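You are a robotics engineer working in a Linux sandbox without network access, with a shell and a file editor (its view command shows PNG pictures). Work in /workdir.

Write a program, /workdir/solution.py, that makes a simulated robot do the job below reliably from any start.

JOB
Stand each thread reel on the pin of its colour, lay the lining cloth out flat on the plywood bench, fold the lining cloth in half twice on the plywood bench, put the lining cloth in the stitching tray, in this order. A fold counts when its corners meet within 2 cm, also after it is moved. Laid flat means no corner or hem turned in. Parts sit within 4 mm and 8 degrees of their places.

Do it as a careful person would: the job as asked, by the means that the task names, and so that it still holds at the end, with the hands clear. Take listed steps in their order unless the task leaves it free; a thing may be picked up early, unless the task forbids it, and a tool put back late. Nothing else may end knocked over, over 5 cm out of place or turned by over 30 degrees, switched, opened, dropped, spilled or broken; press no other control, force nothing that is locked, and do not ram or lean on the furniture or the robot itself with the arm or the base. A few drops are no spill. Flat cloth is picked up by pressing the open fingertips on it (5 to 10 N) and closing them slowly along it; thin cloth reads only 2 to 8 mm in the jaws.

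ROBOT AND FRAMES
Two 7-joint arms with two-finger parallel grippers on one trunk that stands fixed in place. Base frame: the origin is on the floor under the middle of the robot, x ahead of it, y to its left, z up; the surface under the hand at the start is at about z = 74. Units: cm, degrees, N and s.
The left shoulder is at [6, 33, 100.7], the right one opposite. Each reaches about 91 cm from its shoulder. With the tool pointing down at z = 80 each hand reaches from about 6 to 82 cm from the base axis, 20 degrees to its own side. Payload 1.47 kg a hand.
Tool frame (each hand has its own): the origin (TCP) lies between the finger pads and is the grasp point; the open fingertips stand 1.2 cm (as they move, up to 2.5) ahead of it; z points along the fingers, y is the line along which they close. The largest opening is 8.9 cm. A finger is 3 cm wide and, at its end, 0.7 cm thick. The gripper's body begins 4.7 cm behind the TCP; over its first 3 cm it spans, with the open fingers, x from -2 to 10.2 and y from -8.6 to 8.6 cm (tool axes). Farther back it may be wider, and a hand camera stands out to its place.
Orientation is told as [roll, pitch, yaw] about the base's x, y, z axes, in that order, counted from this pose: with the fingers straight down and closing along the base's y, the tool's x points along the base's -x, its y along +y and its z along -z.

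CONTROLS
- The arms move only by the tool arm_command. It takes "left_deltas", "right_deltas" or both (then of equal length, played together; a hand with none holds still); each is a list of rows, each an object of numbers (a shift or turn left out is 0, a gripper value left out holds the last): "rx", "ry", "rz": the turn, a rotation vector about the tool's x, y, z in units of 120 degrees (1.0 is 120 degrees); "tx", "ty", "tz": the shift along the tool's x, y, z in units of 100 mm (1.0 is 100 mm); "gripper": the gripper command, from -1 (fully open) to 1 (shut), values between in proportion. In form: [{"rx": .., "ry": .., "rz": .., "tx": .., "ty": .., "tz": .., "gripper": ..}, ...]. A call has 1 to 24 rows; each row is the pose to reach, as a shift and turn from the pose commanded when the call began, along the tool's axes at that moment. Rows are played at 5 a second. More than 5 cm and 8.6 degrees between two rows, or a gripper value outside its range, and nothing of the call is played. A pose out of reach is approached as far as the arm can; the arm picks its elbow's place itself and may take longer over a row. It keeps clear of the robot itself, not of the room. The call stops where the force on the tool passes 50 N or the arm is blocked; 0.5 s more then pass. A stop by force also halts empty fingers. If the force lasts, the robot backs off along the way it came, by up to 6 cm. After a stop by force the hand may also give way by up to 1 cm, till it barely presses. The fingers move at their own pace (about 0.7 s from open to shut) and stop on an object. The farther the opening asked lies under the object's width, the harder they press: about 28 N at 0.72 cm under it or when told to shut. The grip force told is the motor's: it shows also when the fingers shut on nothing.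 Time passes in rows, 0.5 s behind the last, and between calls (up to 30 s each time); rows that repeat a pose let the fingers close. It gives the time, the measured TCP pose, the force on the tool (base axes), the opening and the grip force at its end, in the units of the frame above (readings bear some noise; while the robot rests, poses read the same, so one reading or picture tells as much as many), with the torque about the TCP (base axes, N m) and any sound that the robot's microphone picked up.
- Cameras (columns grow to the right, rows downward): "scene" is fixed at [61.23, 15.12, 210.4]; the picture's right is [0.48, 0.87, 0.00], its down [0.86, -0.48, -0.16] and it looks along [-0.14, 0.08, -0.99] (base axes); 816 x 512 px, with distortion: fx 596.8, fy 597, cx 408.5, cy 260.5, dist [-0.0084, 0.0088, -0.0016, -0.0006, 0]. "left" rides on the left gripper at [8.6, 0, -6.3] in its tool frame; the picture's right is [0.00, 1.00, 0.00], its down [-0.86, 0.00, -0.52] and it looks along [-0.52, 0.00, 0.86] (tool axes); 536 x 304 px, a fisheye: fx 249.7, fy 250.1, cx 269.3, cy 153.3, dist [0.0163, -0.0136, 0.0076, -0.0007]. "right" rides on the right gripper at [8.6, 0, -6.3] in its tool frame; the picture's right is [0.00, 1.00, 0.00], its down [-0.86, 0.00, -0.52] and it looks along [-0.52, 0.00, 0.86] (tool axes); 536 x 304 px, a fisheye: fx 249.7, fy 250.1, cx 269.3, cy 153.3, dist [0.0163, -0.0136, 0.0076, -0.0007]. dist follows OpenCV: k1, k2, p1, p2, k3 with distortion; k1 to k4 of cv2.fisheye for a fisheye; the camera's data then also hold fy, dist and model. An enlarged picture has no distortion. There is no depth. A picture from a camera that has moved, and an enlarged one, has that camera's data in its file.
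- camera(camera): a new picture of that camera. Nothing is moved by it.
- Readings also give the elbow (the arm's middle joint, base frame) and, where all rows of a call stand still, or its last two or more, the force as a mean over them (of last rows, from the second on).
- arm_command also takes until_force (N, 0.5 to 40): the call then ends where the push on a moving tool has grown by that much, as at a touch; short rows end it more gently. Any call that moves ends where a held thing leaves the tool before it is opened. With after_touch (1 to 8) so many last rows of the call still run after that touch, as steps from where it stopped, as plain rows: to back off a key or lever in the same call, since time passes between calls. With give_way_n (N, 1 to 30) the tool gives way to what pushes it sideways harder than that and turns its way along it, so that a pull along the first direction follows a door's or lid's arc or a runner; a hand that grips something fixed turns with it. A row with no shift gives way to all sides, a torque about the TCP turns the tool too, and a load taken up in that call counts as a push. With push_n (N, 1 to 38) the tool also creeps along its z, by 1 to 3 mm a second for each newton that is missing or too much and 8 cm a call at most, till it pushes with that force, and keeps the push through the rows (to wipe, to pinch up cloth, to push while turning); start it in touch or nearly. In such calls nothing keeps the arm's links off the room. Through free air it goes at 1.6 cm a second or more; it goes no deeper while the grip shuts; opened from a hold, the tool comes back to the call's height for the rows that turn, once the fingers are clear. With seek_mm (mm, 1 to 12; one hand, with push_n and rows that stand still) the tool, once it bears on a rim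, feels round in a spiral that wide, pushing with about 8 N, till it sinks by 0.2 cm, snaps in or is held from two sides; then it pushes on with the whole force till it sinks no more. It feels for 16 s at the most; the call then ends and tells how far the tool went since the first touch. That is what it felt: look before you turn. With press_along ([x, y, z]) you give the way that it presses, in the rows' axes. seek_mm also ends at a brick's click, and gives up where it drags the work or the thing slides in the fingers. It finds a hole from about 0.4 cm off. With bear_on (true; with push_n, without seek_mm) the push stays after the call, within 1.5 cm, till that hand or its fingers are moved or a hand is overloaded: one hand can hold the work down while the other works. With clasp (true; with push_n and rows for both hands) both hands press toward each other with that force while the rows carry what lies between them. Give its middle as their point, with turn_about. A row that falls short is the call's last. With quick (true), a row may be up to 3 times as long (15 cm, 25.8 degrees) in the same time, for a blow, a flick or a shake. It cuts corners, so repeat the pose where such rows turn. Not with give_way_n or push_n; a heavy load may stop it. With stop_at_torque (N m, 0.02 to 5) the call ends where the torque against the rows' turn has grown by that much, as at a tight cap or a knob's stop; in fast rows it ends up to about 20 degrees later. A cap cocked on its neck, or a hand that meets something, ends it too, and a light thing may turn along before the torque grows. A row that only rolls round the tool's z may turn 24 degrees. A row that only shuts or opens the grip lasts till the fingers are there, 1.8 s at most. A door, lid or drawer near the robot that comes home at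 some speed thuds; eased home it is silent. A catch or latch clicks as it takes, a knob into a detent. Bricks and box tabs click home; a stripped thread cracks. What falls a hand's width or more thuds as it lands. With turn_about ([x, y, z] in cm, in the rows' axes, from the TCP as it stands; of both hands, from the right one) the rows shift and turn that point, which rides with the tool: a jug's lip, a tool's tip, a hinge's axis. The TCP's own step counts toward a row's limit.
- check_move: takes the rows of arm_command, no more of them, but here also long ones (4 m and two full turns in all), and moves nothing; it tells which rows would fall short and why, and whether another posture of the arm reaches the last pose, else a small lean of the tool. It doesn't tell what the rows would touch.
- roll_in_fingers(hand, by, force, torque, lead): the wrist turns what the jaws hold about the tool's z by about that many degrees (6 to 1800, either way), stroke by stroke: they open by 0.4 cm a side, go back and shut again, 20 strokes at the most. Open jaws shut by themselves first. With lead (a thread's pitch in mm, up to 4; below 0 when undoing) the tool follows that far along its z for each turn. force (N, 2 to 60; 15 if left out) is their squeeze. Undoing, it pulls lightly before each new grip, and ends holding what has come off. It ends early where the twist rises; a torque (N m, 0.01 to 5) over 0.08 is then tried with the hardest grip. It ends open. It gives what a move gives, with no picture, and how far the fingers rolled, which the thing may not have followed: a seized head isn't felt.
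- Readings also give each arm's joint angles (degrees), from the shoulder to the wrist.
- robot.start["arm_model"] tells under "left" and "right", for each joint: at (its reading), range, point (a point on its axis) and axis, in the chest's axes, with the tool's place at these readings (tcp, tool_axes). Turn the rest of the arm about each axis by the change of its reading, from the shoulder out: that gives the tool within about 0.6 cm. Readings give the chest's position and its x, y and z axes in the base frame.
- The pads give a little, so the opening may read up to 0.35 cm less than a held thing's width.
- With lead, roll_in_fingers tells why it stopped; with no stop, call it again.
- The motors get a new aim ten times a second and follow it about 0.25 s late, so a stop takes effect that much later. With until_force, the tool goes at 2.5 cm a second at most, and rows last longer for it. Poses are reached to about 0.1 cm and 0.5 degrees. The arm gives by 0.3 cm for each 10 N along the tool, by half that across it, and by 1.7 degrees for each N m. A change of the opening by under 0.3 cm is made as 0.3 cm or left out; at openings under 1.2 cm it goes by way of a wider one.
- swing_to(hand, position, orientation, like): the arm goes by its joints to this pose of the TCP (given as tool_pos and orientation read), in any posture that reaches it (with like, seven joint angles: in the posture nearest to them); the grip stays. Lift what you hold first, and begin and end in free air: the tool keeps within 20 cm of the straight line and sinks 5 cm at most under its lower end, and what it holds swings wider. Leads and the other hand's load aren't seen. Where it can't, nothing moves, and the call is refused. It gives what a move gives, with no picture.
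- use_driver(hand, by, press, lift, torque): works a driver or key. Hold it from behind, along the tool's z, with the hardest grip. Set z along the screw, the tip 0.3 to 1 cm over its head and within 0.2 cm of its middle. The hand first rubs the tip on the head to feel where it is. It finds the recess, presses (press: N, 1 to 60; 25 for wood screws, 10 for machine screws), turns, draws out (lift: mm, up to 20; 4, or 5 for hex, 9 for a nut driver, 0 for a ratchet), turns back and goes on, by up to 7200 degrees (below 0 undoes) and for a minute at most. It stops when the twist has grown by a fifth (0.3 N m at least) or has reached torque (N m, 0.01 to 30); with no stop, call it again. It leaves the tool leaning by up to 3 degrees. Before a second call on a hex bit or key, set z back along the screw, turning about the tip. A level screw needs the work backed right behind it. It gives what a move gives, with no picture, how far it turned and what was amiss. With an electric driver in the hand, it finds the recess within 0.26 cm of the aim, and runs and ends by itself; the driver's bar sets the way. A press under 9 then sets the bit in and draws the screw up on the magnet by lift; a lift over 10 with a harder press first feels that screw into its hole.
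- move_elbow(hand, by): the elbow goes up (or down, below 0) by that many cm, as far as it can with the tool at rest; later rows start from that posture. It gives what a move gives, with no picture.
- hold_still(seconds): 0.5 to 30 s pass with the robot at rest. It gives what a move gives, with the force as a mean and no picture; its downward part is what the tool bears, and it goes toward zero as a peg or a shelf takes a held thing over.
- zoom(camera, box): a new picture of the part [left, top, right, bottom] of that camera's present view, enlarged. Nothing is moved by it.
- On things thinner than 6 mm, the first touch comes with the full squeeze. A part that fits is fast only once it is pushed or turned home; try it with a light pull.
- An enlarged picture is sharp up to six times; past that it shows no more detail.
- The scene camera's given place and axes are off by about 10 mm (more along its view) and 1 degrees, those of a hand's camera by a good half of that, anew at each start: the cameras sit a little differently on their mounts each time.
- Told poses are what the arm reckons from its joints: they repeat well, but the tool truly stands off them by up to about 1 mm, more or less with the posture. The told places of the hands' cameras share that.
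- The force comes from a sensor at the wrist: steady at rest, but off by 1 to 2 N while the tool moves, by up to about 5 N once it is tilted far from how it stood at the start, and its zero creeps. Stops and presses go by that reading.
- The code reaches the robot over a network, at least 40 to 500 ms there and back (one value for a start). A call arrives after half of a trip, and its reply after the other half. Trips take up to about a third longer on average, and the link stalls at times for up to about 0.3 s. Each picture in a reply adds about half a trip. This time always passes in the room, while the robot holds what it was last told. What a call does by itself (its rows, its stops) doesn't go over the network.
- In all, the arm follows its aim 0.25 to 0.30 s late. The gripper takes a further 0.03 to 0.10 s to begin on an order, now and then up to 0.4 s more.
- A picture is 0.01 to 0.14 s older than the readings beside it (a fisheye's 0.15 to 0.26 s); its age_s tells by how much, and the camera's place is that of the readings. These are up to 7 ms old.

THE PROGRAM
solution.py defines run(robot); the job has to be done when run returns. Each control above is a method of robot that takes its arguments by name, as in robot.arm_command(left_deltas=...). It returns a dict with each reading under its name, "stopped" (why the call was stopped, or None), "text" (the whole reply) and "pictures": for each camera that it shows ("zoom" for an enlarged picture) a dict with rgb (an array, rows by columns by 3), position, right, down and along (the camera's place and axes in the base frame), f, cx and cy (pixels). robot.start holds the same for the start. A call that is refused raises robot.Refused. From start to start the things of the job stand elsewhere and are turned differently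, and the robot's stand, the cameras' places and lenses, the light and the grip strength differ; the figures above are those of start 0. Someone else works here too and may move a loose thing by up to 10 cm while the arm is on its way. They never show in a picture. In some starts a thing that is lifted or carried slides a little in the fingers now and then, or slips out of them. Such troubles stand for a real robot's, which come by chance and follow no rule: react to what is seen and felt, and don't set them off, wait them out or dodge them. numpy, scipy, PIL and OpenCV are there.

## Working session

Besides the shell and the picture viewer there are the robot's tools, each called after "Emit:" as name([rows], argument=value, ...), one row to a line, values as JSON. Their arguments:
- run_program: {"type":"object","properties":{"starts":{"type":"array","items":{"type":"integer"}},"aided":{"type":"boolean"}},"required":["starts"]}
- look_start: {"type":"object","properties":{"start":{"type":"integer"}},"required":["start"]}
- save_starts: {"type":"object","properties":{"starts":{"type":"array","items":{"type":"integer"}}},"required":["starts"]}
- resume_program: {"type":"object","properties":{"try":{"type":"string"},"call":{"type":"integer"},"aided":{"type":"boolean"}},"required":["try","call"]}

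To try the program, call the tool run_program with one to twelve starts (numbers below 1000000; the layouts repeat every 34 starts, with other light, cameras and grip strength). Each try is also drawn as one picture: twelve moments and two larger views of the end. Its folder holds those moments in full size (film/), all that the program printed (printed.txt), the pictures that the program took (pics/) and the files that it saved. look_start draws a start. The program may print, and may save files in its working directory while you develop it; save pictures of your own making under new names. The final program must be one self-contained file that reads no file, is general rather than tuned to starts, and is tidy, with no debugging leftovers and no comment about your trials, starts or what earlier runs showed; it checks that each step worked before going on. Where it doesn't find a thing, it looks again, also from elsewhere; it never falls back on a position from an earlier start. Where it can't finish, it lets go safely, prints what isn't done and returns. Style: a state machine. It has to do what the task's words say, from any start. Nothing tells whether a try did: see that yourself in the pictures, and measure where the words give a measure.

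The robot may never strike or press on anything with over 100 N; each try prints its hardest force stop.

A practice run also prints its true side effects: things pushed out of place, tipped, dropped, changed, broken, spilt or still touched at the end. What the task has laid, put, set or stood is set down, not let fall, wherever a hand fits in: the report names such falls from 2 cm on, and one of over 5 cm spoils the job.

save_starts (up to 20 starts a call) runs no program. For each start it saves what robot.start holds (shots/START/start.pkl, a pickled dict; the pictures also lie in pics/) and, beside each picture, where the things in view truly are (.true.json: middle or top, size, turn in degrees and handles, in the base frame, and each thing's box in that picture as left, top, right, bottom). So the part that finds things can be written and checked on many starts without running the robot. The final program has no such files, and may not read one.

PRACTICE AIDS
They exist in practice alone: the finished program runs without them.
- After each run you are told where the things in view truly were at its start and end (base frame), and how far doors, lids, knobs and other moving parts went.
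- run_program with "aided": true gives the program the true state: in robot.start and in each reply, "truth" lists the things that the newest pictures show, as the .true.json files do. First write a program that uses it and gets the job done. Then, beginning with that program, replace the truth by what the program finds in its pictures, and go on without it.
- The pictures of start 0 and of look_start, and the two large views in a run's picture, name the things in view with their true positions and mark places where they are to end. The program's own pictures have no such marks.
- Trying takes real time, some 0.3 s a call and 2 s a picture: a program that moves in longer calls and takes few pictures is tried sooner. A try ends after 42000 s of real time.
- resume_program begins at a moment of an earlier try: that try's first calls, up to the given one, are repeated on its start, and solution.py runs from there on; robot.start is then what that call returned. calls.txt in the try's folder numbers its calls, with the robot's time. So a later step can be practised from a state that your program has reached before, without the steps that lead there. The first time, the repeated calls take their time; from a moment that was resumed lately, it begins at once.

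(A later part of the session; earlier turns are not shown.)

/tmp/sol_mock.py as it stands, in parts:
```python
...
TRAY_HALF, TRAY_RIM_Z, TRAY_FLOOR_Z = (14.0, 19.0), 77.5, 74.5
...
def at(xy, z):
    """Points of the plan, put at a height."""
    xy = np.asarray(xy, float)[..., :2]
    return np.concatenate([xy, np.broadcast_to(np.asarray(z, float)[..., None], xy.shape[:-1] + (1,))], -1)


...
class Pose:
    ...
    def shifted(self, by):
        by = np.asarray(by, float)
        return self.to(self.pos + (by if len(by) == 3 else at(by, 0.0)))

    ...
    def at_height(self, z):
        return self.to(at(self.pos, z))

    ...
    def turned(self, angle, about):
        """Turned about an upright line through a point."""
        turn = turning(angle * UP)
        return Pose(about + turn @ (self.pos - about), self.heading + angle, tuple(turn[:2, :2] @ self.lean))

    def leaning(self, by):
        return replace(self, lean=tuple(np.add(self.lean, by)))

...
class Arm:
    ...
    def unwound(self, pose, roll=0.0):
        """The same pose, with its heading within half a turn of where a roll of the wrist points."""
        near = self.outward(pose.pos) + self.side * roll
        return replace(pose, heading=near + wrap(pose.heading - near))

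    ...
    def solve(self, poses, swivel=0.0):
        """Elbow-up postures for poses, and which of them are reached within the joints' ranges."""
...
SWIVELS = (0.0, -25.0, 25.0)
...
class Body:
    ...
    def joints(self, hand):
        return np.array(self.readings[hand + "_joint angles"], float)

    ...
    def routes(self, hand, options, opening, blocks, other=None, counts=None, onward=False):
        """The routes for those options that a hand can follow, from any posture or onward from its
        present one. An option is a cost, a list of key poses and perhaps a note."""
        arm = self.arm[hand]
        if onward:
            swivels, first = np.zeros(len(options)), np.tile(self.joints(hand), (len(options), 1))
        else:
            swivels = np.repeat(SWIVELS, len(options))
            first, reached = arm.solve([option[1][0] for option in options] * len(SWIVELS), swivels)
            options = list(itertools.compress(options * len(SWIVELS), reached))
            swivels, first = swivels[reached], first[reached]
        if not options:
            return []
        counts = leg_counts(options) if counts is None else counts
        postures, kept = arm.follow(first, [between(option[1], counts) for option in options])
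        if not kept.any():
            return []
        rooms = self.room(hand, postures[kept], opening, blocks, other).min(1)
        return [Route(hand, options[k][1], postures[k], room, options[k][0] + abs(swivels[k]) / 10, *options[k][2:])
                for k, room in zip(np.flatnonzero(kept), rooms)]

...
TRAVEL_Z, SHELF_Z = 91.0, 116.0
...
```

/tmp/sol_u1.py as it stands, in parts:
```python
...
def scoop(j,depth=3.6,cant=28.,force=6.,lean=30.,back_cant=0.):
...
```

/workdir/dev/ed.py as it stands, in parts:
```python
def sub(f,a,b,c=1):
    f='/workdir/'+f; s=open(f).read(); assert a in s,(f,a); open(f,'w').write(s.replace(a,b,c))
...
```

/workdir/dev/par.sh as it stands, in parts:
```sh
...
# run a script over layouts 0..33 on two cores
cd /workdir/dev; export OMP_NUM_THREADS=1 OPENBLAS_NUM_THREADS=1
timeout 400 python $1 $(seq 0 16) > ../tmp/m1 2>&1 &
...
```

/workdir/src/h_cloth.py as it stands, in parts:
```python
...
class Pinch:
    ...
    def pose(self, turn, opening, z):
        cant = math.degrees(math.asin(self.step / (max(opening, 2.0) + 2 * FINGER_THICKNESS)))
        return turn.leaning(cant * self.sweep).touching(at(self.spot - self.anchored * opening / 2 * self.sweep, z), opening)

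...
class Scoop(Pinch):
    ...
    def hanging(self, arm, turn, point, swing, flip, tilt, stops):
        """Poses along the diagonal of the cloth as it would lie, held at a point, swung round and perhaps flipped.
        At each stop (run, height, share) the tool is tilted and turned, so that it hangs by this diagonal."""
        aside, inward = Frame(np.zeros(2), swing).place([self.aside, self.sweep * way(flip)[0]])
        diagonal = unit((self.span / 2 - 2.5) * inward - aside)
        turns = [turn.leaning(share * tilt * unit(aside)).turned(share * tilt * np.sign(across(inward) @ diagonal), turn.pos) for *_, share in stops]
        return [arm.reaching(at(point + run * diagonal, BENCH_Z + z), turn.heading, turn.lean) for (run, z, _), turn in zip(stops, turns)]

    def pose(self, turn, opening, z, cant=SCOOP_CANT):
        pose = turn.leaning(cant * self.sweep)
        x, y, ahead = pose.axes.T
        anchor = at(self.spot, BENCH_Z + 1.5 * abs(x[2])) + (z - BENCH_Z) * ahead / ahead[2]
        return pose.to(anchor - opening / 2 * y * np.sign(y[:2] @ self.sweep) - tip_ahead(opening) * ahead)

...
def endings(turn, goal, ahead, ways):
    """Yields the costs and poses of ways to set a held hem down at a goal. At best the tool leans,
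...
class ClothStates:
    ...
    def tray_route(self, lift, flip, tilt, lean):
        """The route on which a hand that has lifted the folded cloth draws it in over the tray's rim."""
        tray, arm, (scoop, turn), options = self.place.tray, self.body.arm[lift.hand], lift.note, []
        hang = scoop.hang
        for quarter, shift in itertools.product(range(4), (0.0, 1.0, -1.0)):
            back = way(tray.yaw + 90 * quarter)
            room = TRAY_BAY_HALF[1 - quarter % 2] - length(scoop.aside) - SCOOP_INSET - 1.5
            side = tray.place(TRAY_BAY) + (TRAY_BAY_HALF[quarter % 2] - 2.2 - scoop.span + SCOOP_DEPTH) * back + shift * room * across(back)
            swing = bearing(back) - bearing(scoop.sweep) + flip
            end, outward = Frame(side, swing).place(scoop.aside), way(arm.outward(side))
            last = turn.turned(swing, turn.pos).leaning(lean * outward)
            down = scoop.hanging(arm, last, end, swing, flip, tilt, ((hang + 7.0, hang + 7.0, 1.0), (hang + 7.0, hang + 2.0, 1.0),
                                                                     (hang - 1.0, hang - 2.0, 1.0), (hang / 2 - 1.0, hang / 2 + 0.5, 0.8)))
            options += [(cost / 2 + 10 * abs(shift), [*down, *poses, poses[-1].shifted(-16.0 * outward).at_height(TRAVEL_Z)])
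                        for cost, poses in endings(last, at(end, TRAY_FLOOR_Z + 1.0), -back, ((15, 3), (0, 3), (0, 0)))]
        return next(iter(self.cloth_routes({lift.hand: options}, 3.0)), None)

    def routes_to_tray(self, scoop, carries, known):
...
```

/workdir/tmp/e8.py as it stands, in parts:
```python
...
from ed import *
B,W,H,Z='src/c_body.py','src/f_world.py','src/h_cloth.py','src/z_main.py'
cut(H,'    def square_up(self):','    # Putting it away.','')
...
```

```bash
cd /workdir && cat src/f_world.py src/e_outline.py; cat exp/dbg.py exp/quick.py exp/x12.py exp/u3.py; cat dev/dry12.py dev/z.sh dev/last.sh
```

```text
# ---------------------------------------------------------------- the workplace

HAND_CAMERA, HAND_CAMERA_AIM = np.array([8.6, 0.0, -6.3]), unit([-0.42, 0.0, 0.91])
TRAVEL_Z, SHELF_Z = 91.0, 116.0


class Workplace:
    """What is known of the bench and the things on it, and the ways to look at them."""

    def __init__(self, body):
        self.body = body
        pictures = body.robot.start["pictures"]
        self.cameras = {name: Camera(name, pictures[name]) for name in ("scene", *HANDS)}
        self.first_views = [self.view(name, pictures[name]) for name in self.cameras]
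        self.corner = find_bench(self.first_views)
        self.doubt = 2.0
        self.tray = self.board = None
        self.standing, self.seated, self.heap = {}, set(), []
        self.parkings = {}

    @property
    def bounds(self):
        return self.corner, self.corner + [BENCH_DEPTH, BENCH_WIDTH]

    def pin(self, colour):
        return self.tray.place(PINS[COLOURS.index(colour)])

    def seat(self, colour):
        """Where the top of a reel is on its pin."""
        return at(self.pin(colour), SEATED_TOP_Z)

    def reel_tops(self, but=None):
        tops = {**self.standing, **{colour: self.seat(colour) for colour in self.seated}}
        return [top for colour, top in tops.items() if colour != but]

    def ground(self, xy):
        """The height of what a reel stands on at a place."""
        if (np.abs(self.tray.local(xy)) < TRAY_HALF).all():
            return DISC_Z if self.tray.local(xy)[1] > PIN_ROW - 3.4 else TRAY_FLOOR_Z
        on_board = self.board and (np.abs(self.board.local(xy)) < BOARD_HALF).all()
        return BENCH_Z + BOARD_THICKNESS if on_board else BENCH_Z

    def furniture(self):
        """The walls along the bench's left and far edges, the shelf on struts over its far right
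        corner, the robot's own stand and all that is behind it."""
        (_, right), (far, left) = self.bounds
        return [block((50.0, left + 50.3), (200.0, 50.0), rounding=self.doubt),
                block((far + 50.0, 0.0), (50.0, 200.0), rounding=self.doubt),
                block((far, right), (28.5, 35.0), 130.0, 113.5, rounding=self.doubt),
                *[block((far, right + aside), (out, 1.0), 130.0, low, rounding=self.doubt)
                  for aside in (3.2, 31.7) for out, low in ((8.0, 103.0), (15.0, 107.0), (22.0, 110.5))],
                block((4.0, 0.0), (11.5, 48.0), BENCH_Z + 0.1),
                block((-5.0, 0.0), rounding=3.0),
                block((-67.0, 0.0), (50.0, 200.0))]

    def blocks(self, but=None):
        """All that the hands must keep off, but for one reel."""
        blocks = self.furniture() + self.heap
        blocks += [block(top, top=top[2], rounding=REEL_RADIUS) for top in self.reel_tops(but)]
        blocks += [block(pin, top=PIN_TOP_Z, rounding=0.3) for pin in self.tray.place(PINS)] + self.board_blocks()
        x, y = np.subtract(TRAY_HALF, 0.5)
        for middle, half in (((x, 0), (0, y)), ((-x, 0), (0, y)), ((0, -y), (x, 0)), ((0, y), (x, 0))):
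            blocks.append(block(self.tray.place(middle), half, TRAY_RIM_Z, yaw=self.tray.yaw, rounding=0.5))
        return blocks + [block(self.pin("white"), (x, 3.4), DISC_Z, yaw=self.tray.yaw)]

    def board_blocks(self):
        board = self.board
        return [block(board.centre, BOARD_HALF, BENCH_Z + BOARD_THICKNESS, yaw=board.yaw)] if board else []

    def bare(self, points):
        """How far points of the bench are from its front edge, the tray and the board."""
        blocks = [block(self.tray.centre, TRAY_HALF, yaw=self.tray.yaw, rounding=0.5), *self.board_blocks()]
        return np.minimum(gaps(at(points, BENCH_Z / 2), blocks), points[..., 0] - self.corner[0])

    def in_tray(self, points):
        return (np.abs(self.tray.local(points) - TRAY_BAY) < np.add(TRAY_BAY_HALF, 0.5)).all()

    def overall(self, height=86.0):
        """The furniture, and a layer over the whole bench that covers whatever may be on it."""
        return self.furniture() + [block(np.mean(self.bounds, 0), (BENCH_DEPTH / 2, BENCH_WIDTH / 2), height)]

    def go(self, route):
        self.body.travel(route, self.overall())

    def view(self, name, picture):
        body = self.body
        arms = [body.arm[h].balls(body.joints(h)[None], body.opening(h)) for h in HANDS]
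        return View(self.cameras[name], picture, [ball for middles, radii in arms for ball in zip(middles[0], radii)])

    def look(self, name):
        return self.view(name, self.body.call("camera", camera=name)["pictures"][name])

    def look_closer(self, points):
        """An enlarged picture of the scene that covers some points."""
        whole = self.first_views[0]
        pixels = whole.pixels(points, anywhere=True).reshape(-1, 2)
        low = np.clip(pixels.min(0), 0, whole.size - 60)
        box = [int(v) for v in (*low, *np.clip(pixels.max(0), low + 60, whole.size))]
        return self.view("scene", self.body.call("zoom", camera="scene", box=box)["pictures"]["zoom"])

    def nearer_hand(self, point):
        return min(HANDS, key=lambda hand: length(point[:2] - self.body.arm[hand].shoulder[:2]))

    def look_at(self, hand, target, turn=0.0, tilt=25.0, distance=28.0):
        """Points a hand's camera at a target, as nearly from the asked side as the arm can."""
        outward = self.body.arm[hand].outward(target)
        options = []
        for t, lean, far in itertools.product(range(-100, 101, 20), (0, 12, 25, 40, 55), (0, 5, 12)):
            pose = Pose.tilted(target, outward + t, lean)
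            pose = pose.shifted(-pose.axes @ (HAND_CAMERA + (distance + far) * HAND_CAMERA_AIM))
            behind = max(0.0, self.corner[0] - pose.pos[0])
            options.append((abs(t - turn) + abs(lean - tilt) + 4 * far + 10 * behind, [pose]))
        self.go(self.body.best_route(hand, options, MAX_OPENING, self.overall()))
        return self.look(hand)

    def parking(self, hand):
        """A place on a hand's own side, out of the other's way and the scene camera's view."""
        if (hand, self.doubt) not in self.parkings:
            arm, options = self.body.arm[hand], []
            for facing, reach, z in itertools.product(range(-20, 61, 10), (25, 30, 36), (95, 101)):
                pos = at(arm.shoulder[:2] + reach * way(SIDE[hand] * facing), z)
                options.append((2 * abs(reach - 30) - z / 3 - facing, [Pose.tilted(pos, SIDE[hand] * (facing - 15))]))
            lane = Grid(self.corner + [2.0, 20.0], self.corner + [50.0, 97.0], 1.5).points(BENCH_Z)

            def price(route):
                middles, radii = arm.balls(route.postures, PINCH_OPENING)
                view = View(self.cameras["scene"], self.first_views[0].picture, zip(middles[0], radii))
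                return route.price + 3 * view.hidden(lane).sum()

            routes = self.body.routes(hand, options, MAX_OPENING, self.overall())
            self.parkings[hand, self.doubt] = min(routes, key=lambda route: (route.room < 0, price(route)))
        return self.parkings[hand, self.doubt]

    def park(self, hand):
        route = self.parking(hand)
        if length(self.body.pose(hand).pos - route.keys[0].pos) > 1.0:
            self.go(route)

    def loose_tops(self, view, reach=200.0):
        """The reel tops over the bench in a view but for those at the pins, which a pin on a pale disc may feign."""
        low, high = np.clip(view.position[:2] + [[-reach], [reach]], *self.bounds)
        pins = self.tray.place(PINS)
        return [(top, colour) for top, colour in find_reel_tops(view, low - 1.0, high + 1.0)
                if length(pins - view.slid(top, DISC_Z)[:2]).min() > DISC_RADIUS
                and length(pins - view.slid(top, SEATED_TOP_Z)[:2]).min() > REEL_RADIUS]

    def calibrate(self, views):
        """Adjusts the cameras and the places of tray and reels till all their lines of sight meet."""
        tops = [(view, top, colour) for view in views for top, colour in self.loose_tops(view)]
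        named = [(top, colour) for view, top, colour in tops if colour and length(top - view.position) < 70.0]
        reels = {colour: np.median([top for top, c in named if c == colour], 0) for _, colour in named}
        sightings = []
        for view in views:
            tray = find_tray(view, self.tray.centre - 30.0, self.tray.centre + 30.0)
            seen = {COLOURS.index(colour): disc for colour, disc in (find_discs(view, tray) if tray else {}).items()}
            for k, guess in enumerate(reels.values(), len(PINS)):
                near = min((top for v, top, _ in tops if v is view), key=lambda t: length(t - guess), default=guess + 9)
                if length(near - guess) < (4.5 if view.camera.name == "scene" else 3.0):
                    seen[k] = near
            if seen:
                sightings.append((view, list(seen), view.pixels(list(seen.values()), anywhere=True)))
        doubts = np.concatenate([camera.doubt for camera in self.cameras.values()])

        def misses(unknowns, heights, height_doubt, tolerance):
            errors, tray, places = np.split(unknowns, [len(doubts), len(doubts) + 3])
            for camera, error in zip(self.cameras.values(), errors.reshape(3, -1)):
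                camera.error = error
            self.tray, self.standing = Frame(tray[:2], tray[2]), dict(zip(reels, places.reshape(-1, 3)))
            marks = np.vstack([at(self.tray.place(PINS), DISC_Z), places.reshape(-1, 3)])
            off = np.vstack([view.pixels(marks[seen], anywhere=True) - pixels for view, seen, pixels in sightings]) / 0.5
            off /= np.sqrt(1 + length(off) / tolerance + (length(off) / (3 * tolerance)) ** 2)[:, None]
            return np.concatenate([errors / doubts, (places[2::3] - heights) / height_doubt, off.ravel()])

        unknowns = np.concatenate([0 * doubts, self.tray.centre, [self.tray.yaw], *reels.values()])
        for height_doubt, tolerance in ((0.5, 20.0), (0.03, 3.0)):
            heights = np.array([self.ground(self.standing.get(c, reels[c])) + REEL_HEIGHT for c in reels])
            unknowns = least_squares(misses, unknowns, args=(heights, height_doubt, tolerance), max_nfev=10).x
            misses(unknowns, heights, height_doubt, tolerance)
            self.board = find_board([v for v in views if v.camera.name != "right"], *self.bounds, self.tray)
        self.corner, self.doubt = find_bench(self.first_views + views[-1:]), 0.0

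    def fit_tray(self, middles):
        """Moves the tray so that its pins are under the middles of their colours."""
        if middles:
            own = np.array([PINS[COLOURS.index(colour)] for colour in middles])
            seen = np.array(list(middles.values()))[:, :2]
            yaw = bearing((own[:, 0] - own[:, 0].mean()) @ seen) if len(middles) > 2 else self.tray.yaw
            self.tray = Frame(seen.mean(0) - Frame(np.zeros(2), yaw).place(own.mean(0)), yaw)

    def note_tray(self, view):
        """Brings the tray's place up to date. Returns the free discs and the seated tops that show."""
        def marks(tray):
            tops = find_seated(view, tray)
            discs = {c: middle for c, middle in find_discs(view, tray).items() if c not in self.seated | set(tops)}
            return len(discs) + len(tops), tray, discs, tops

        found = marks(self.tray)
        if found[0] < 3:
            middle = self.pin("white")
            rough = find_tray(view, middle - 28.0, middle + 28.0, self.seated, self.tray.yaw + np.arange(-60, 61, 2))
            found = max(found, marks(rough or self.tray), key=lambda option: option[0])
        _, self.tray, discs, tops = found
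        self.fit_tray({**discs, **tops})
        return discs, tops

    def note_board(self, view):
        board = self.board and find_board([view], *self.bounds, self.tray)
        if board and 1.5 < length(board.centre - self.board.centre) < 12.0:
            self.board = board

    def note_reels(self, view):
        """Brings the places of the standing reels in a hand's view up to date. Returns their colours."""
        seen = set()
        for top, colour in self.loose_tops(view, 26.0):
            z = self.ground(top) + REEL_HEIGHT
            if gaps(at(top, BENCH_Z), self.heap) > 2.0 or top[2] < z + 0.7:
                top = view.slid(top, z)
            lost = set(COLOURS) - self.seated - set(self.standing)
            known = [c for c, old in self.standing.items() if length((top - old)[:2]) < 2.4]
            if known and colour not in lost:
                colour = known[0]
            elif len(lost) == 1 and not colour:
                colour, = lost
            if colour and colour not in self.seated | seen:
                self.standing = {c: old for c, old in self.standing.items() if c not in known} | {colour: top}
                seen.add(colour)
        return seen

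    def note_heap(self, view):
        """Covers the cloth with blocks that grow higher toward its middle."""
        grid = Grid(*self.bounds, 0.5)
        inside = ndimage.distance_transform_edt(largest_patch(cloth_share(view.tones_at(grid.points(76.0))) > 0.5))
        cells = np.argwhere(inside[::7, ::7] > 1) * 7
        self.heap = [block(grid.place(cell), top=min(83.0, 77.5 + 0.6 * inside[tuple(cell)]), rounding=2.0)
                     for cell in cells]

    def cloth_outline(self):
        """The cloth as the scene camera sees it, or a hand's where the shelf is in the way."""
        with suppress(NoWay):
            self.park("left")
        for hand in reversed(HANDS):
            self.park(hand)
        grid = Grid(self.bounds[0] - 4.0, self.bounds[1], 0.5)
        points = grid.points(BENCH_Z)
        scene = self.look("scene")
        self.note_tray(scene)
        self.note_board(scene)
        points = points[largest_patch(cloth_share(scene.tones_at(points)) > 0.5)]
        if not len(points):
            raise Setback("the lining cloth is not to be seen")
        around, middle = points[::5, None] + at(4.0 * spokes(8), 0.0), points.mean(0)
        z = self.ground(middle) + CLOTH_THICKNESS
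        if self.in_tray(middle) and gaps(scene.slid(around, SHELF_Z), self.furniture()).min() < 0:
            bay = at(self.tray.place(TRAY_BAY), z)
            return Outline(self.look_at(self.nearer_hand(bay), bay, tilt=12.0, distance=38.0), bay - 26.0, bay + 26.0, z)
        return Outline(self.look_closer(around), points.min(0) - 4.0, points.max(0) + 4.0, z)


# ---------------------------------------------------------------- seeing the cloth

def cloth_share(seen):
    """From 0 beside the red cloth to 1 on it; a half on its edge."""
    return np.nan_to_num(np.clip(seen[..., 1] / 0.84, 0, 1) * (seen[..., 2] < 0.17 + 0.25 * seen[..., 1]))


def largest_patch(mask):
    labels, count = ndimage.label(ndimage.binary_opening(mask, iterations=2))
    if not count:
        return labels > 0
    patch = labels == 1 + np.bincount(labels.ravel())[1:].argmax()
    return ndimage.binary_fill_holes(ndimage.binary_dilation(patch, iterations=3, mask=mask))
< truncated lines 274-304 >
...w, high, 0.125)
        seen = cv2.GaussianBlur(np.nan_to_num(view.tones_at(self.grid.points(z))), (0, 0), 0.8)
        self.mask = largest_patch(cloth_share(seen) > 0.5)
        self.area = self.mask.sum() * self.grid.cell ** 2
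        if self.area < 60.0:
            raise Setback("the lining cloth is not to be seen")
        contours, _ = cv2.findContours(self.mask.astype(np.uint8), cv2.RETR_EXTERNAL, cv2.CHAIN_APPROX_NONE)
        rim = ndimage.gaussian_filter1d(self.grid.place(max(contours, key=len)[:, 0, ::-1]), 1.0, axis=0, mode="wrap")
        run = np.concatenate([[0.0], np.cumsum(length(np.diff(rim, axis=0)))])
        self.rim = np.column_stack([np.interp(np.arange(0.0, run[-1], self.STEP), run, line) for line in rim.T])
        self.depth = ndimage.distance_transform_edt(self.mask) * self.grid.cell
        lightness = seen[..., 0]
        self.creases = np.abs(cv2.GaussianBlur(lightness, (0, 0), 1.0) - cv2.GaussianBlur(lightness, (0, 0), 3.0))

    @property
    def inner_edges(self):
        """The points well inside the rim where a hem or a sharp fold shows."""
        return self.grid.place(np.argwhere((self.creases > 0.03) & (self.depth > 2.0)))

    def turned_back(self):
        return len(self.inner_edges) * self.grid.cell ** 2 > 6.0

    def stretch(self, index, start, end):
        """The rim's points between two distances along it from a point."""
        steps = np.linspace(start, end, round(abs(end - start) / self.STEP) + 1) / self.STEP
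        return self.rim[(index + np.round(steps).astype(int)) % len(self.rim)]

    @cached_property
    def tips(self):
        ahead, back = unit(np.roll(self.rim, -8, 0) - self.rim), unit(self.rim - np.roll(self.rim, 8, 0))
        turn = np.degrees(np.arctan2((across(back.T).T * ahead).sum(1), (back * ahead).sum(1)))
        return [self.tip(k) for k in np.flatnonzero((turn > 30) & (turn == ndimage.maximum_filter1d(turn, 21, mode="wrap")))]

    def tip(self, index):
        (a, ahead, a_stray), (b, back, b_stray) = (fit_line(self.stretch(index, 0.75 * s, 5.0 * s)) for s in (1, -1))
        point = self.rim[index]
        angle = (bearing(back) - bearing(ahead)) % 360
        corner = crossing(a, ahead, b, back)
        blunt = length(corner - point)
        inside = point + Grid((0.0, 0.0), (6.0, 6.0), 0.25).points(0.0)[..., :2] @ np.array([ahead, back])
        inside = inside[self.grid.read(self.depth, inside) > 0.9]
        creased = np.mean(self.grid.read(self.creases, inside) > 0.02) if len(inside) else 1.0
        quality = (np.interp(angle, (15, 50, 78, 100, 125, 160), (0.5, 0.8, 1.0, 1.0, 0.3, 0.1))
                   * np.interp(blunt, (0.4, 1.2), (1.0, 0.5))
                   * np.interp(a_stray + b_stray, (0.08, 0.3), (1.0, 0.6))
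                   * np.interp(creased, (0.02, 0.3), (1.0, 0.6)))
        return Tip(index, point, (ahead, back), corner if blunt < 1.5 else point, float(quality))

    def worth(self, a, b):
        """How likely it is that the cloth falls open when it hangs from two tips: most of all if
        a whole edge runs from the one to the other."""
        apart = length(a.point - b.point)
        run = self.STEP * min((a.index - b.index) % len(self.rim), (b.index - a.index) % len(self.rim))
        whole = max(np.interp(run - side, (-9.0, -1.0, 1.0, 5.0), (0.0, 1.0, 1.0, 0.0)) * weight
                    for side, weight in zip(CLOTH_SIDES, (1.0, 0.85)))
        straight = np.interp(apart / run, (0.82, 0.95, 0.99), (0.0, 0.8, 1.0))
        return (a.quality + b.quality + min(a.quality, b.quality)) * (0.4 + whole * straight) * min(apart / 32.0, 1.0)

    @cached_property
    def corners(self):
        """Those of the four-sided figure that fits the rim, anticlockwise."""
        corners = cv2.boxPoints(cv2.minAreaRect(self.rim.astype(np.float32))).astype(float)
        for tolerance in (3.0, 1.0):
            sides = []
            for a, b in zip(corners, np.roll(corners, -1, 0)):
                along, off = Frame(a, bearing(b - a)).local(self.rim).T
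                near = (np.abs(off) < tolerance) & (along > tolerance) & (along < length(b - a) - tolerance)
                sides.append(fit_line(self.rim[near])[:2] if near.sum() > 20 else (a, unit(b - a)))
            corners = np.array([crossing(*sides[k - 1], *sides[k]) for k in range(4)])
        return corners

    @property
    def sides(self):
        return length(np.roll(self.corners, -1, 0) - self.corners)

    @property
    def unevenness(self):
        """How far the rim and its four-sided figure are apart at the most."""
        figure = self.corners.astype(np.float32)
        return max(max(abs(cv2.pointPolygonTest(figure, tuple(point), True)) for point in self.rim[::2]),
                   length(self.rim[:, None] - self.corners).min(0).max())


import time as _time, json as _json, traceback as _tb
np.set_printoptions(precision=2,suppress=True,linewidth=200)
_t0=_time.time()
_log=open('log.txt','w')
_n=[0]
LIMIT=[3300,900]
class _Watchdog(BaseException): pass
_states=[0]; _cloth=[0]
def log(*a,**k): print(*a,file=_log,flush=True,**k)
def truth(b,name): return [t for t in b.readings.get('truth',[]) if t['name']==name]
def cloth_truth(b):
    c=truth(b,'lining cloth')
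    return c[0] if c else None
_jl=open('joints.jsonl','w')
_call=Body.call
def _logged(self,control,**a):
    if _time.time()-_t0>LIMIT[0] or _n[0]>LIMIT[1]:
        log('WATCHDOG'); raise _Watchdog()
    _n[0]+=1; before={h:self.joints(h) for h in HANDS}
    try: r=_call(self,control,**a)
    except self.robot.Refused as e:
        log(f'  #{_n[0]} REFUSED',e); raise
    _jl.write(_json.dumps({'n':_n[0],'control':control,'args':a,**{k:v for k,v in r.items() if k not in('pictures',)}})+'\n'); _jl.flush()
    if control in('camera','zoom'):
        log(f"  #{_n[0]} {control} {a['camera']}")
        for p in r['pictures'].values(): p['n']=_n[0]
        return r
    s=f"  #{_n[0]} [{r.get('time_s',0):.1f}s real {_time.time()-_t0:.0f} cpu {_time.process_time():.0f}] {control[:5]} { {k:v for k,v in a.items() if isinstance(v,(int,float))} or ''}"
    for h in HANDS:
        if h+'_deltas' in a or a.get('hand')==h:
            p=self.pose(h); s+=f" {h[0].upper()} {p.pos} h{p.heading:.0f} l{np.round(p.lean)} w{self.opening(h)} F{self.force(h)} T{np.round(np.array(r[h+'_wrist_torque'])@p.axes,2)}"
            if 'like' in a: s+=f" dq {np.abs(self.joints(h)-before[h]).max():.0f} off {np.abs(self.joints(h)-a['like']).max():.1f}"
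    log(s)
    ex=[l for l in r['text'].split('\n') if not l.startswith(('left_','right_','chest','time_s','left joints','right joints','taken','stops so far','hardest'))]
    if ex: log('       ',' '.join(ex)[:260])
    c=cloth_truth(self)
    if c and _cloth[0] and control=='arm_command': log('      C',' '.join(','.join(map(str,p)) for p in c['own_corners']),c['lies_open'],c['top_z'])
    return r
Body.call=_logged
_enter=Job.enter
def _entered(self,state):
    _states[0]+=1
    if _states[0]>600 or _time.time()-_t0>LIMIT[0]:
        log('WATCHDOG'); raise _Watchdog()
    log('STATE',state.__name__,*([self.colour,self.hand,self.tilt,self.spot] if 'reel' in state.__name__ else []))
    try: nxt=_enter(self,state)
    except (Setback,self.body.robot.Refused) as e:
        log('SETBACK',e); raise
    except Exception:
        log('CRASH',_tb.format_exc()); raise
    if state.__name__=='begin_cloth': _cloth[0]=1
    if state.__name__=='look_at_cloth':
        o=self.cloth; c=cloth_truth(self.body)
        log(f'  LOOK #{_n[0]} area {o.area:.0f} sides {o.sides} uneven {o.unevenness:.1f} folds {self.cloth_steps-1 if self.cloth_steps else None} stuck {self.tries["stuck"]}',c and (c['lies_open'],c['own_corners']))
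    if state.__name__ in('survey','begin_cloth'):
        p=self.place
        for c in p.cameras.values(): log('CAM',c.name,c.error)
        log('PLACE',p.corner,p.tray,p.board,p.standing)
        _json.dump({'cams':{c.name:[c.error.tolist(),c.wood.tolist()] for c in p.cameras.values()},'corner':p.corner.tolist(),'tray':[*p.tray.centre,p.tray.yaw],'board':p.board and [*p.board.centre,p.board.yaw]},open('calib.json','w'))
    if state.__name__=='find_reel': log('  LYING',self.lying,self.place.standing.get(self.colour))
    if self.body.readings.get('truth') and 'reel' in state.__name__ and state.__name__ not in('choose_reel','plan_reel'):
        log('  TRUTH',[(*t['centre'],t['tilt']) for t in truth(self.body,'thread reel')])
    return nxt
Job.enter=_entered
_pinch=Job.pinch
def _pinched(self,grips):
    _pinch(self,grips)
    for h,(p,t) in grips.items(): log(f'  PINCH {h} spot {p.spot} in {bearing(p.sweep):.0f} ridge {not p.anchored} open {p.opening} F {p.force} h{t.heading:.0f} lean {np.round(t.lean)} -> w {self.body.opening(h)}')
Job.pinch=_pinched
_trail=Job.trail_down
def _trailed(self,steps,*a):
    h=next(iter(steps[0])); d=steps[-1][h].tips-steps[-5][h].tips
    log(f'  TRAIL hands {len(steps[0])} dir {bearing(d):.0f} run {length(d[:2]):.0f}',*[f'{h} {p.tips} h{p.heading:.0f} l{np.round(p.lean)} hung h{steps[-5][h].heading:.0f} l{np.round(steps[-5][h].lean)}' for h,p in steps[-1].items()])
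    return _trail(self,steps,*a)
Job.trail_down=_trailed
_run=run
def run(robot):
    try: _run(robot)
    except _Watchdog: print('WATCHDOG')

# practice only: stand the loose reels aside instead of pinning them
def _choose(self):
    p=self.place
    for c in COLOURS:
        if self.tries[c]<8 and (c not in p.standing or p.standing[c][1]<p.board.centre[1]-5):
            self.colour=c; self.tries[c]+=1
            if c not in p.standing: return self.find_reel
            for tilt in GRIP_TILTS:
                if not self.reel_route('left',p.standing[c],tilt,REEL_OPENING): continue
                for x in (52,58,46,64,40):
                    s=at([x,p.board.centre[1]+10],79.6)
                    if min(length(s[:2]-t[:2]) for t in p.standing.values())>5 and self.reel_route('left',s,tilt,REEL_OPENING):
                        self.hand,self.tilt,self.spot='left',tilt,s; return self.take_reel
            return self.choose_reel
    return self.begin_cloth
_choose.__name__='choose_reel'
Job.choose_reel=_choose

LIMIT[:]=[2600,3000]
_look=Job.look_at_cloth
def _look2(self):
    n=_look(self); log('  MISFIT',*[f'{self.misfit(k):.2f}' for k in range(3)],f'bare {self.place.bare(self.cloth.rim).min():.1f}')
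    if n is None: log('DONE'); raise _Watchdog()
    return n
_look2.__name__='look_at_cloth'
Job.look_at_cloth=_look2
P['gates']=(1.0,1.4,1.5,2.0)
MOST_SECONDS=9000
def _td(self,steps,speed):
    *hung,touch,drag,low,down=steps; b=self.body; h=next(iter(down)); o=OTHER[h]
    log('NOTE route',h,*[f'{s[h].tips} h{s[h].heading:.0f} l{np.round(s[h].lean)}' for s in steps])
    def sn(tag):
        note(self,tag); p=b.pose(h).tips; _add(self.place.look_closer(p+np.array([[x,y,z] for x in(-13,13) for y in(-13,13) for z in(0,-12)])).picture['rgb'],tag); snap(self,h,tag,(68,0,468,300))
    b.move(*hung,{'wait':1.},speed=1.4*speed); sn('hung')
    b.move(touch,drag,speed=speed); sn('drag')
    b.move(low,speed=speed); b.move(down,until_force=TOUCH); sn('down')
if Q.get('film'): Job.trail_down=_td
def experiment(name,j):
    P['gates']=(1.,2.,3.,3.); P.update(Q); P.update(Q.get(name,{}))
    j.cloth=j.place.cloth_outline(); j.folds=2; j.trailed=way(180.)
    C=CT(j)[:,:2].mean(0); M=side_middles(j.cloth.corners); k=int(np.argmax(M[:,1]))%2; d=unit(M[k]-M[k+2]); j.toward_fold=d*np.sign(d@(M.mean(0)-C))
    nxt=look(j,'start')
    if Q.get('pat'): j.enter(j.pat_ends); nxt=look(j,'pat')
    for n in range(Q.get('steps',9)):
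        if nxt is None or nxt==j.lift_cloth: break
        tag=nxt.__name__; nxt=j.enter(nxt)
        if nxt==j.look_at_cloth: nxt=look(j,tag)
"""folds, push and tray on the kinematic mock"""
from why import *
def rect(c,yaw,w,d): return G['Frame'](np.array(c),yaw).place([(0,-w/2),(d,-w/2),(d,w/2),(0,w/2)])
if __name__=='__main__':
  for n in map(int,sys.argv[1:]):
    m,j,p,C0=dry_job(n,.3); C=C0[:,:2]; out=[n,f'{p.corner[0]:.0f}']; t0=time.process_time(); stretchy(j); T=[0]
    if os.environ.get('WIDE'): C=rect(j.places_to_lay(43)[0].centre,j.places_to_lay(43)[0].yaw,43,37.1)
    def lap(): t=time.process_time(); d=t-max(T[0],t0); T[0]=t; return f'({d:.0f}s)'
    tk=j.take; taken=[]; j.take=lambda r:(taken.append(r),tk(r))[1]
    sl=j.slide; j.slide=lambda r:(taken.append(r),sl(r))[1]
    hr=j.hang_routes; H=[]; j.hang_routes=lambda *a:(H.append(a),hr(*a))[1]
    HOW={}; KEEP=[]; tr=j.tray_route; j.tray_route=lambda l,*c:(KEEP.append(tr(l,*c)),HOW.__setitem__(id(KEEP[-1]),c),KEEP[-1])[2]
    def info(): r=taken[-1][0]; return f'{r.hand[0]} l{length(r.note[1].lean):.0f} room{r.room:.1f}'
    try:
        j.cloth=outline(C); park(p); ap=j.approach; A=[]; j.approach=lambda r:(A.append(r),ap(r))[1]; j.pat_corners(); out.append('pat'+''.join(r[0].hand[0] for r in A)+lap()); park(p)
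        if j.fold_once()!=j.look_at_cloth: raise G['Setback']('NOFOLD')
        _,fr,half,draped=H[-1]; S=fr.place(G['rectangle'](-half,half))
        out.append(f'f1{"D" if draped else ""} n{len(H)} {fr.centre.round()}/{fr.yaw:.0f} free{p.bare(fr.place(G["filling"](-half,half))).min():.0f}'+lap())
        for first in (0,1):
          try:
            j.cloth=outline(S); park(p); j.tries['pinches']=first; j.tries['pushes']=0
            if j.fold_again()!=j.look_at_cloth: raise G['Setback']('NOF2')
            s=fr.local(taken[-1][0].note[0].spot)[0]; r=taken[-1][0]; out.append(f'f2 {s:.0f} '+info()+f' L{length(r.keys[-2].lean):.0f} s{length(r.keys[-2].pos-r.keys[-3].pos):.0f}')
            C=fr.place(G['rectangle']((-half[0],-half[1]),(0,half[1])) if s>0 else G['rectangle']((0,-half[1]),half))
            j.toward_fold=-taken[-1][0].note[0].sweep; j.holding={}; j.cloth=outline(C); park(p); j.cloth=outline(C); park(p)
            while (nx:=j.push_to_edge())==j.look_at_cloth:
                r=taken[-1][0]; d=(r.keys[2].pos-r.keys[1].pos)[:2]; d=d-(.3+.5+j.cloth.unevenness if d@j.toward_fold>0 else 1.5+j.cloth.unevenness)*G['unit'](d); C=C+d; out.append(f'p{d.round()}o{r.note[0].opening:.0f}')
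                j.cloth=outline(C); park(p)
            if nx!=j.put_in_tray: raise G['Setback'](f'NOPUSH {C.mean(0).round()}')
            j.put_in_tray()
            r=taken[-1][0]; y=j.routes[1]; out.append('D '+info()+f' y{r.note[0].spot[1]:.0f} {HOW[id(y)]} L{length(y.keys[-3].lean):.0f} s{length(y.keys[-3].pos-y.keys[-4].pos):.0f} r{y.room:.1f}'+lap())
          except G['Setback'] as e: out.append(repr(e)); j.holding={}
    except G['Setback'] as e: out.append(repr(e))
    print(*out,sep=' | ',flush=True)
#!/bin/bash
cd /workdir; echo "Q=dict($2)" > exp/q.py; ./build.sh exp/dbg.py exp/res.py exp/wlib.py exp/slib.py exp/q.py exp/$1.py
#!/bin/bash
cd /workdir; d=$(ls -d runs/* | tail -1); echo $d $(date +%H:%M); grep -E "PINCH|LOOK|SETB|CRASH|Error|NOTE" $d/log.txt | sed -E 's/(uneven \S+ folds \S+).*/\1/' | cut -c1-230 | uniq | tail -${1:-12}; cp $d/sheet.png tmp/a.png
```

```bash
cd /workdir && cat > /tmp/e1.py <<'EOF'
import sys; sys.path.insert(0,'/workdir/dev')
from ed import *
sub('src/c_body.py','''        arm = self.arm[hand]
        if onward:
            swivels, first = np.zeros(len(options)), np.tile(self.joints(hand), (len(options), 1))
        else:
            swivels = np.repeat(SWIVELS, len(options))
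            first, reached = arm.solve([option[1][0] for option in options] * len(SWIVELS), swivels)
            options = list(itertools.compress(options * len(SWIVELS), reached))
''','''        arm = self.arm[hand]
        if onward or not options:
            swivels, first = np.zeros(len(options)), np.tile(self.joints(hand), (len(options), 1))
        else:
            swivels, poses = np.repeat(SWIVELS, len(options)), [option[1][0] for option in options] * len(SWIVELS)
            first, reached = arm.solve(poses, swivels)
            reached &= [abs(arm.unwound(pose, roll).heading - pose.heading) < 1.0 for pose, roll in zip(poses, first[:, 6])]
            options = list(itertools.compress(options * len(SWIVELS), reached))
''')
sub('src/h_cloth.py','''            last = turn.turned(swing, turn.pos).leaning(lean * outward)
            down = scoop.hanging(arm, last, end, swing, flip, tilt, ((hang + 7.0, hang + 7.0, 1.0), (hang + 7.0, hang + 2.0, 1.0),
                                                                     (hang - 1.0, hang - 2.0, 1.0), (hang / 2 - 1.0, hang / 2 + 0.5, 0.8)))
            options += [(cost / 2 + 10 * abs(shift), [*down, *poses, poses[-1].shifted(-16.0 * outward).at_height(TRAVEL_Z)])
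                        for cost, poses in endings(last, at(end, TRAY_FLOOR_Z + 1.0), -back, ((15, 3), (0, 3), (0, 0)))]
''','''            last = turn.turned(swing, turn.pos).leaning(lean * outward)
            down = scoop.hanging(arm, last, end, swing, flip, tilt, stops)
            winding = arm.unwound(down[0]).heading - down[0].heading
            for cost, poses in endings(last, at(end, TRAY_FLOOR_Z + 1.0), -back, ((15, 3), (0, 3), (0, 0))):
                keys = [*down, *poses, poses[-1].shifted(-16.0 * outward).at_height(TRAVEL_Z)]
                options.append((cost / 2 + 10 * abs(shift), [key.turned(winding, key.pos) for key in keys]))
''')
sub('src/h_cloth.py','''        hang = scoop.hang
        for quarter''','''        hang = scoop.hang
        stops = (hang + 7.0, hang + 7.0, 1.0), (hang + 7.0, hang + 2.0, 1.0), (hang - 1.0, hang - 2.0, 1.0), (hang / 2 - 1.0, hang / 2 + 0.5, 0.8)
        for quarter''')
EOF
python /tmp/e1.py; grep -n "unwound\|Pose.tilted\|Pose(" src/g_reels.py | cut -c1-200; ./build.sh exp/dbg.py; cp solution.py /tmp/sol_mock.py; cd dev; cat par.sh; (SOL=/tmp/sol_mock.py timeout 400 python dry12.py 9 5 > ../tmp/m1 2>&1 & SOL=/tmp/sol_mock.py timeout 400 python dry12.py 28 0 > ../tmp/m2 2>&1; wait); cat ../tmp/m1 ../tmp/m2 | cut -c1-600
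```

```text
70:            grip = Pose.tilted(top, outward + turn, tilt)
296:                grip = self.body.arm[hand].unwound(Pose.from_axes(pos, np.column_stack([x, np.cross(z, x), z])))
324:            grip = self.body.arm[hand].unwound(Pose.tilted(point, heading, tilt).touching(point, size))
340:                down = arm.unwound(grip.turned(by, middle).shifted(at(spot, BENCH_Z + 1.4) - middle))
#!/bin/bash
# run a script over layouts 0..33 on two cores
cd /workdir/dev; export OMP_NUM_THREADS=1 OPENBLAS_NUM_THREADS=1
timeout 400 python $1 $(seq 0 16) > ../tmp/m1 2>&1 &
timeout 400 python $1 $(seq 17 33) > ../tmp/m2 2>&1; wait; cat ../tmp/m1 ../tmp/m2
9 | 25 | patlrll(2s) | f1D n1 [38.  0.]/90 free3(1s) | f2 -14 l l0 room1.3 L30 s5 | p[ -5. -20.]o8 | D r l0 room2.9 y-3 (0, 45, 0) L0 s3 r1.9(3s) | f2 14 l l0 room0.8 L15 s5 | p[-5. 20.]o8 | D r l0 room2.3 y4 (0, 45, 0) L15 s3 r1.3(2s)
5 | 20 | patlrrl(2s) | f1D n1 [33.  1.]/90 free3(1s) | f2 -14 l l0 room2.3 L30 s5 | p[ -5. -20.]o8 | D r l0 room0.4 y-2 (0, 30, 20) L20 s0 r0.1(7s) | f2 14 r l0 room3.6 L30 s5 | p[-5. 20.]o8 | D r l7 room0.4 y5 (0, 45, 0) L7 s3 r0.7(4s)
28 | 20 | patlrll(2s) | f1D n1 [33. 16.]/90 free3(1s) | f2 14 l l0 room1.3 L30 s5 | p[-5. 20.]o8 | D l l28 room0.4 y20 (0, 30, 20) L42 s0 r1.0(2s) | f2 -14 l l16 room0.9 L34 s5 | p[ -5. -20.]o8 | D l l28 room0.4 y13 (0, 30, 0) L32 s3 r0.0(3s)
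0 | 20 | patllll(1s) | f1D n3 [34. 39.]/98 free1(1s) | f2 -14 l l7 room1.5 L31 s5 | p[-0. -4.]o8 | p[-3. 10.]o8 | D l l0 room3.5 y60 (0, 45, 0) L15 s3 r2.1(3s) | f2 14 l l7 room1.5 L17 s5 | p[-7. 17.]o8 | p[-1.  8.]o8 | D l l28 room0.4 y48 (0, 45, 0) L32 s3 r1.4(7s)
```

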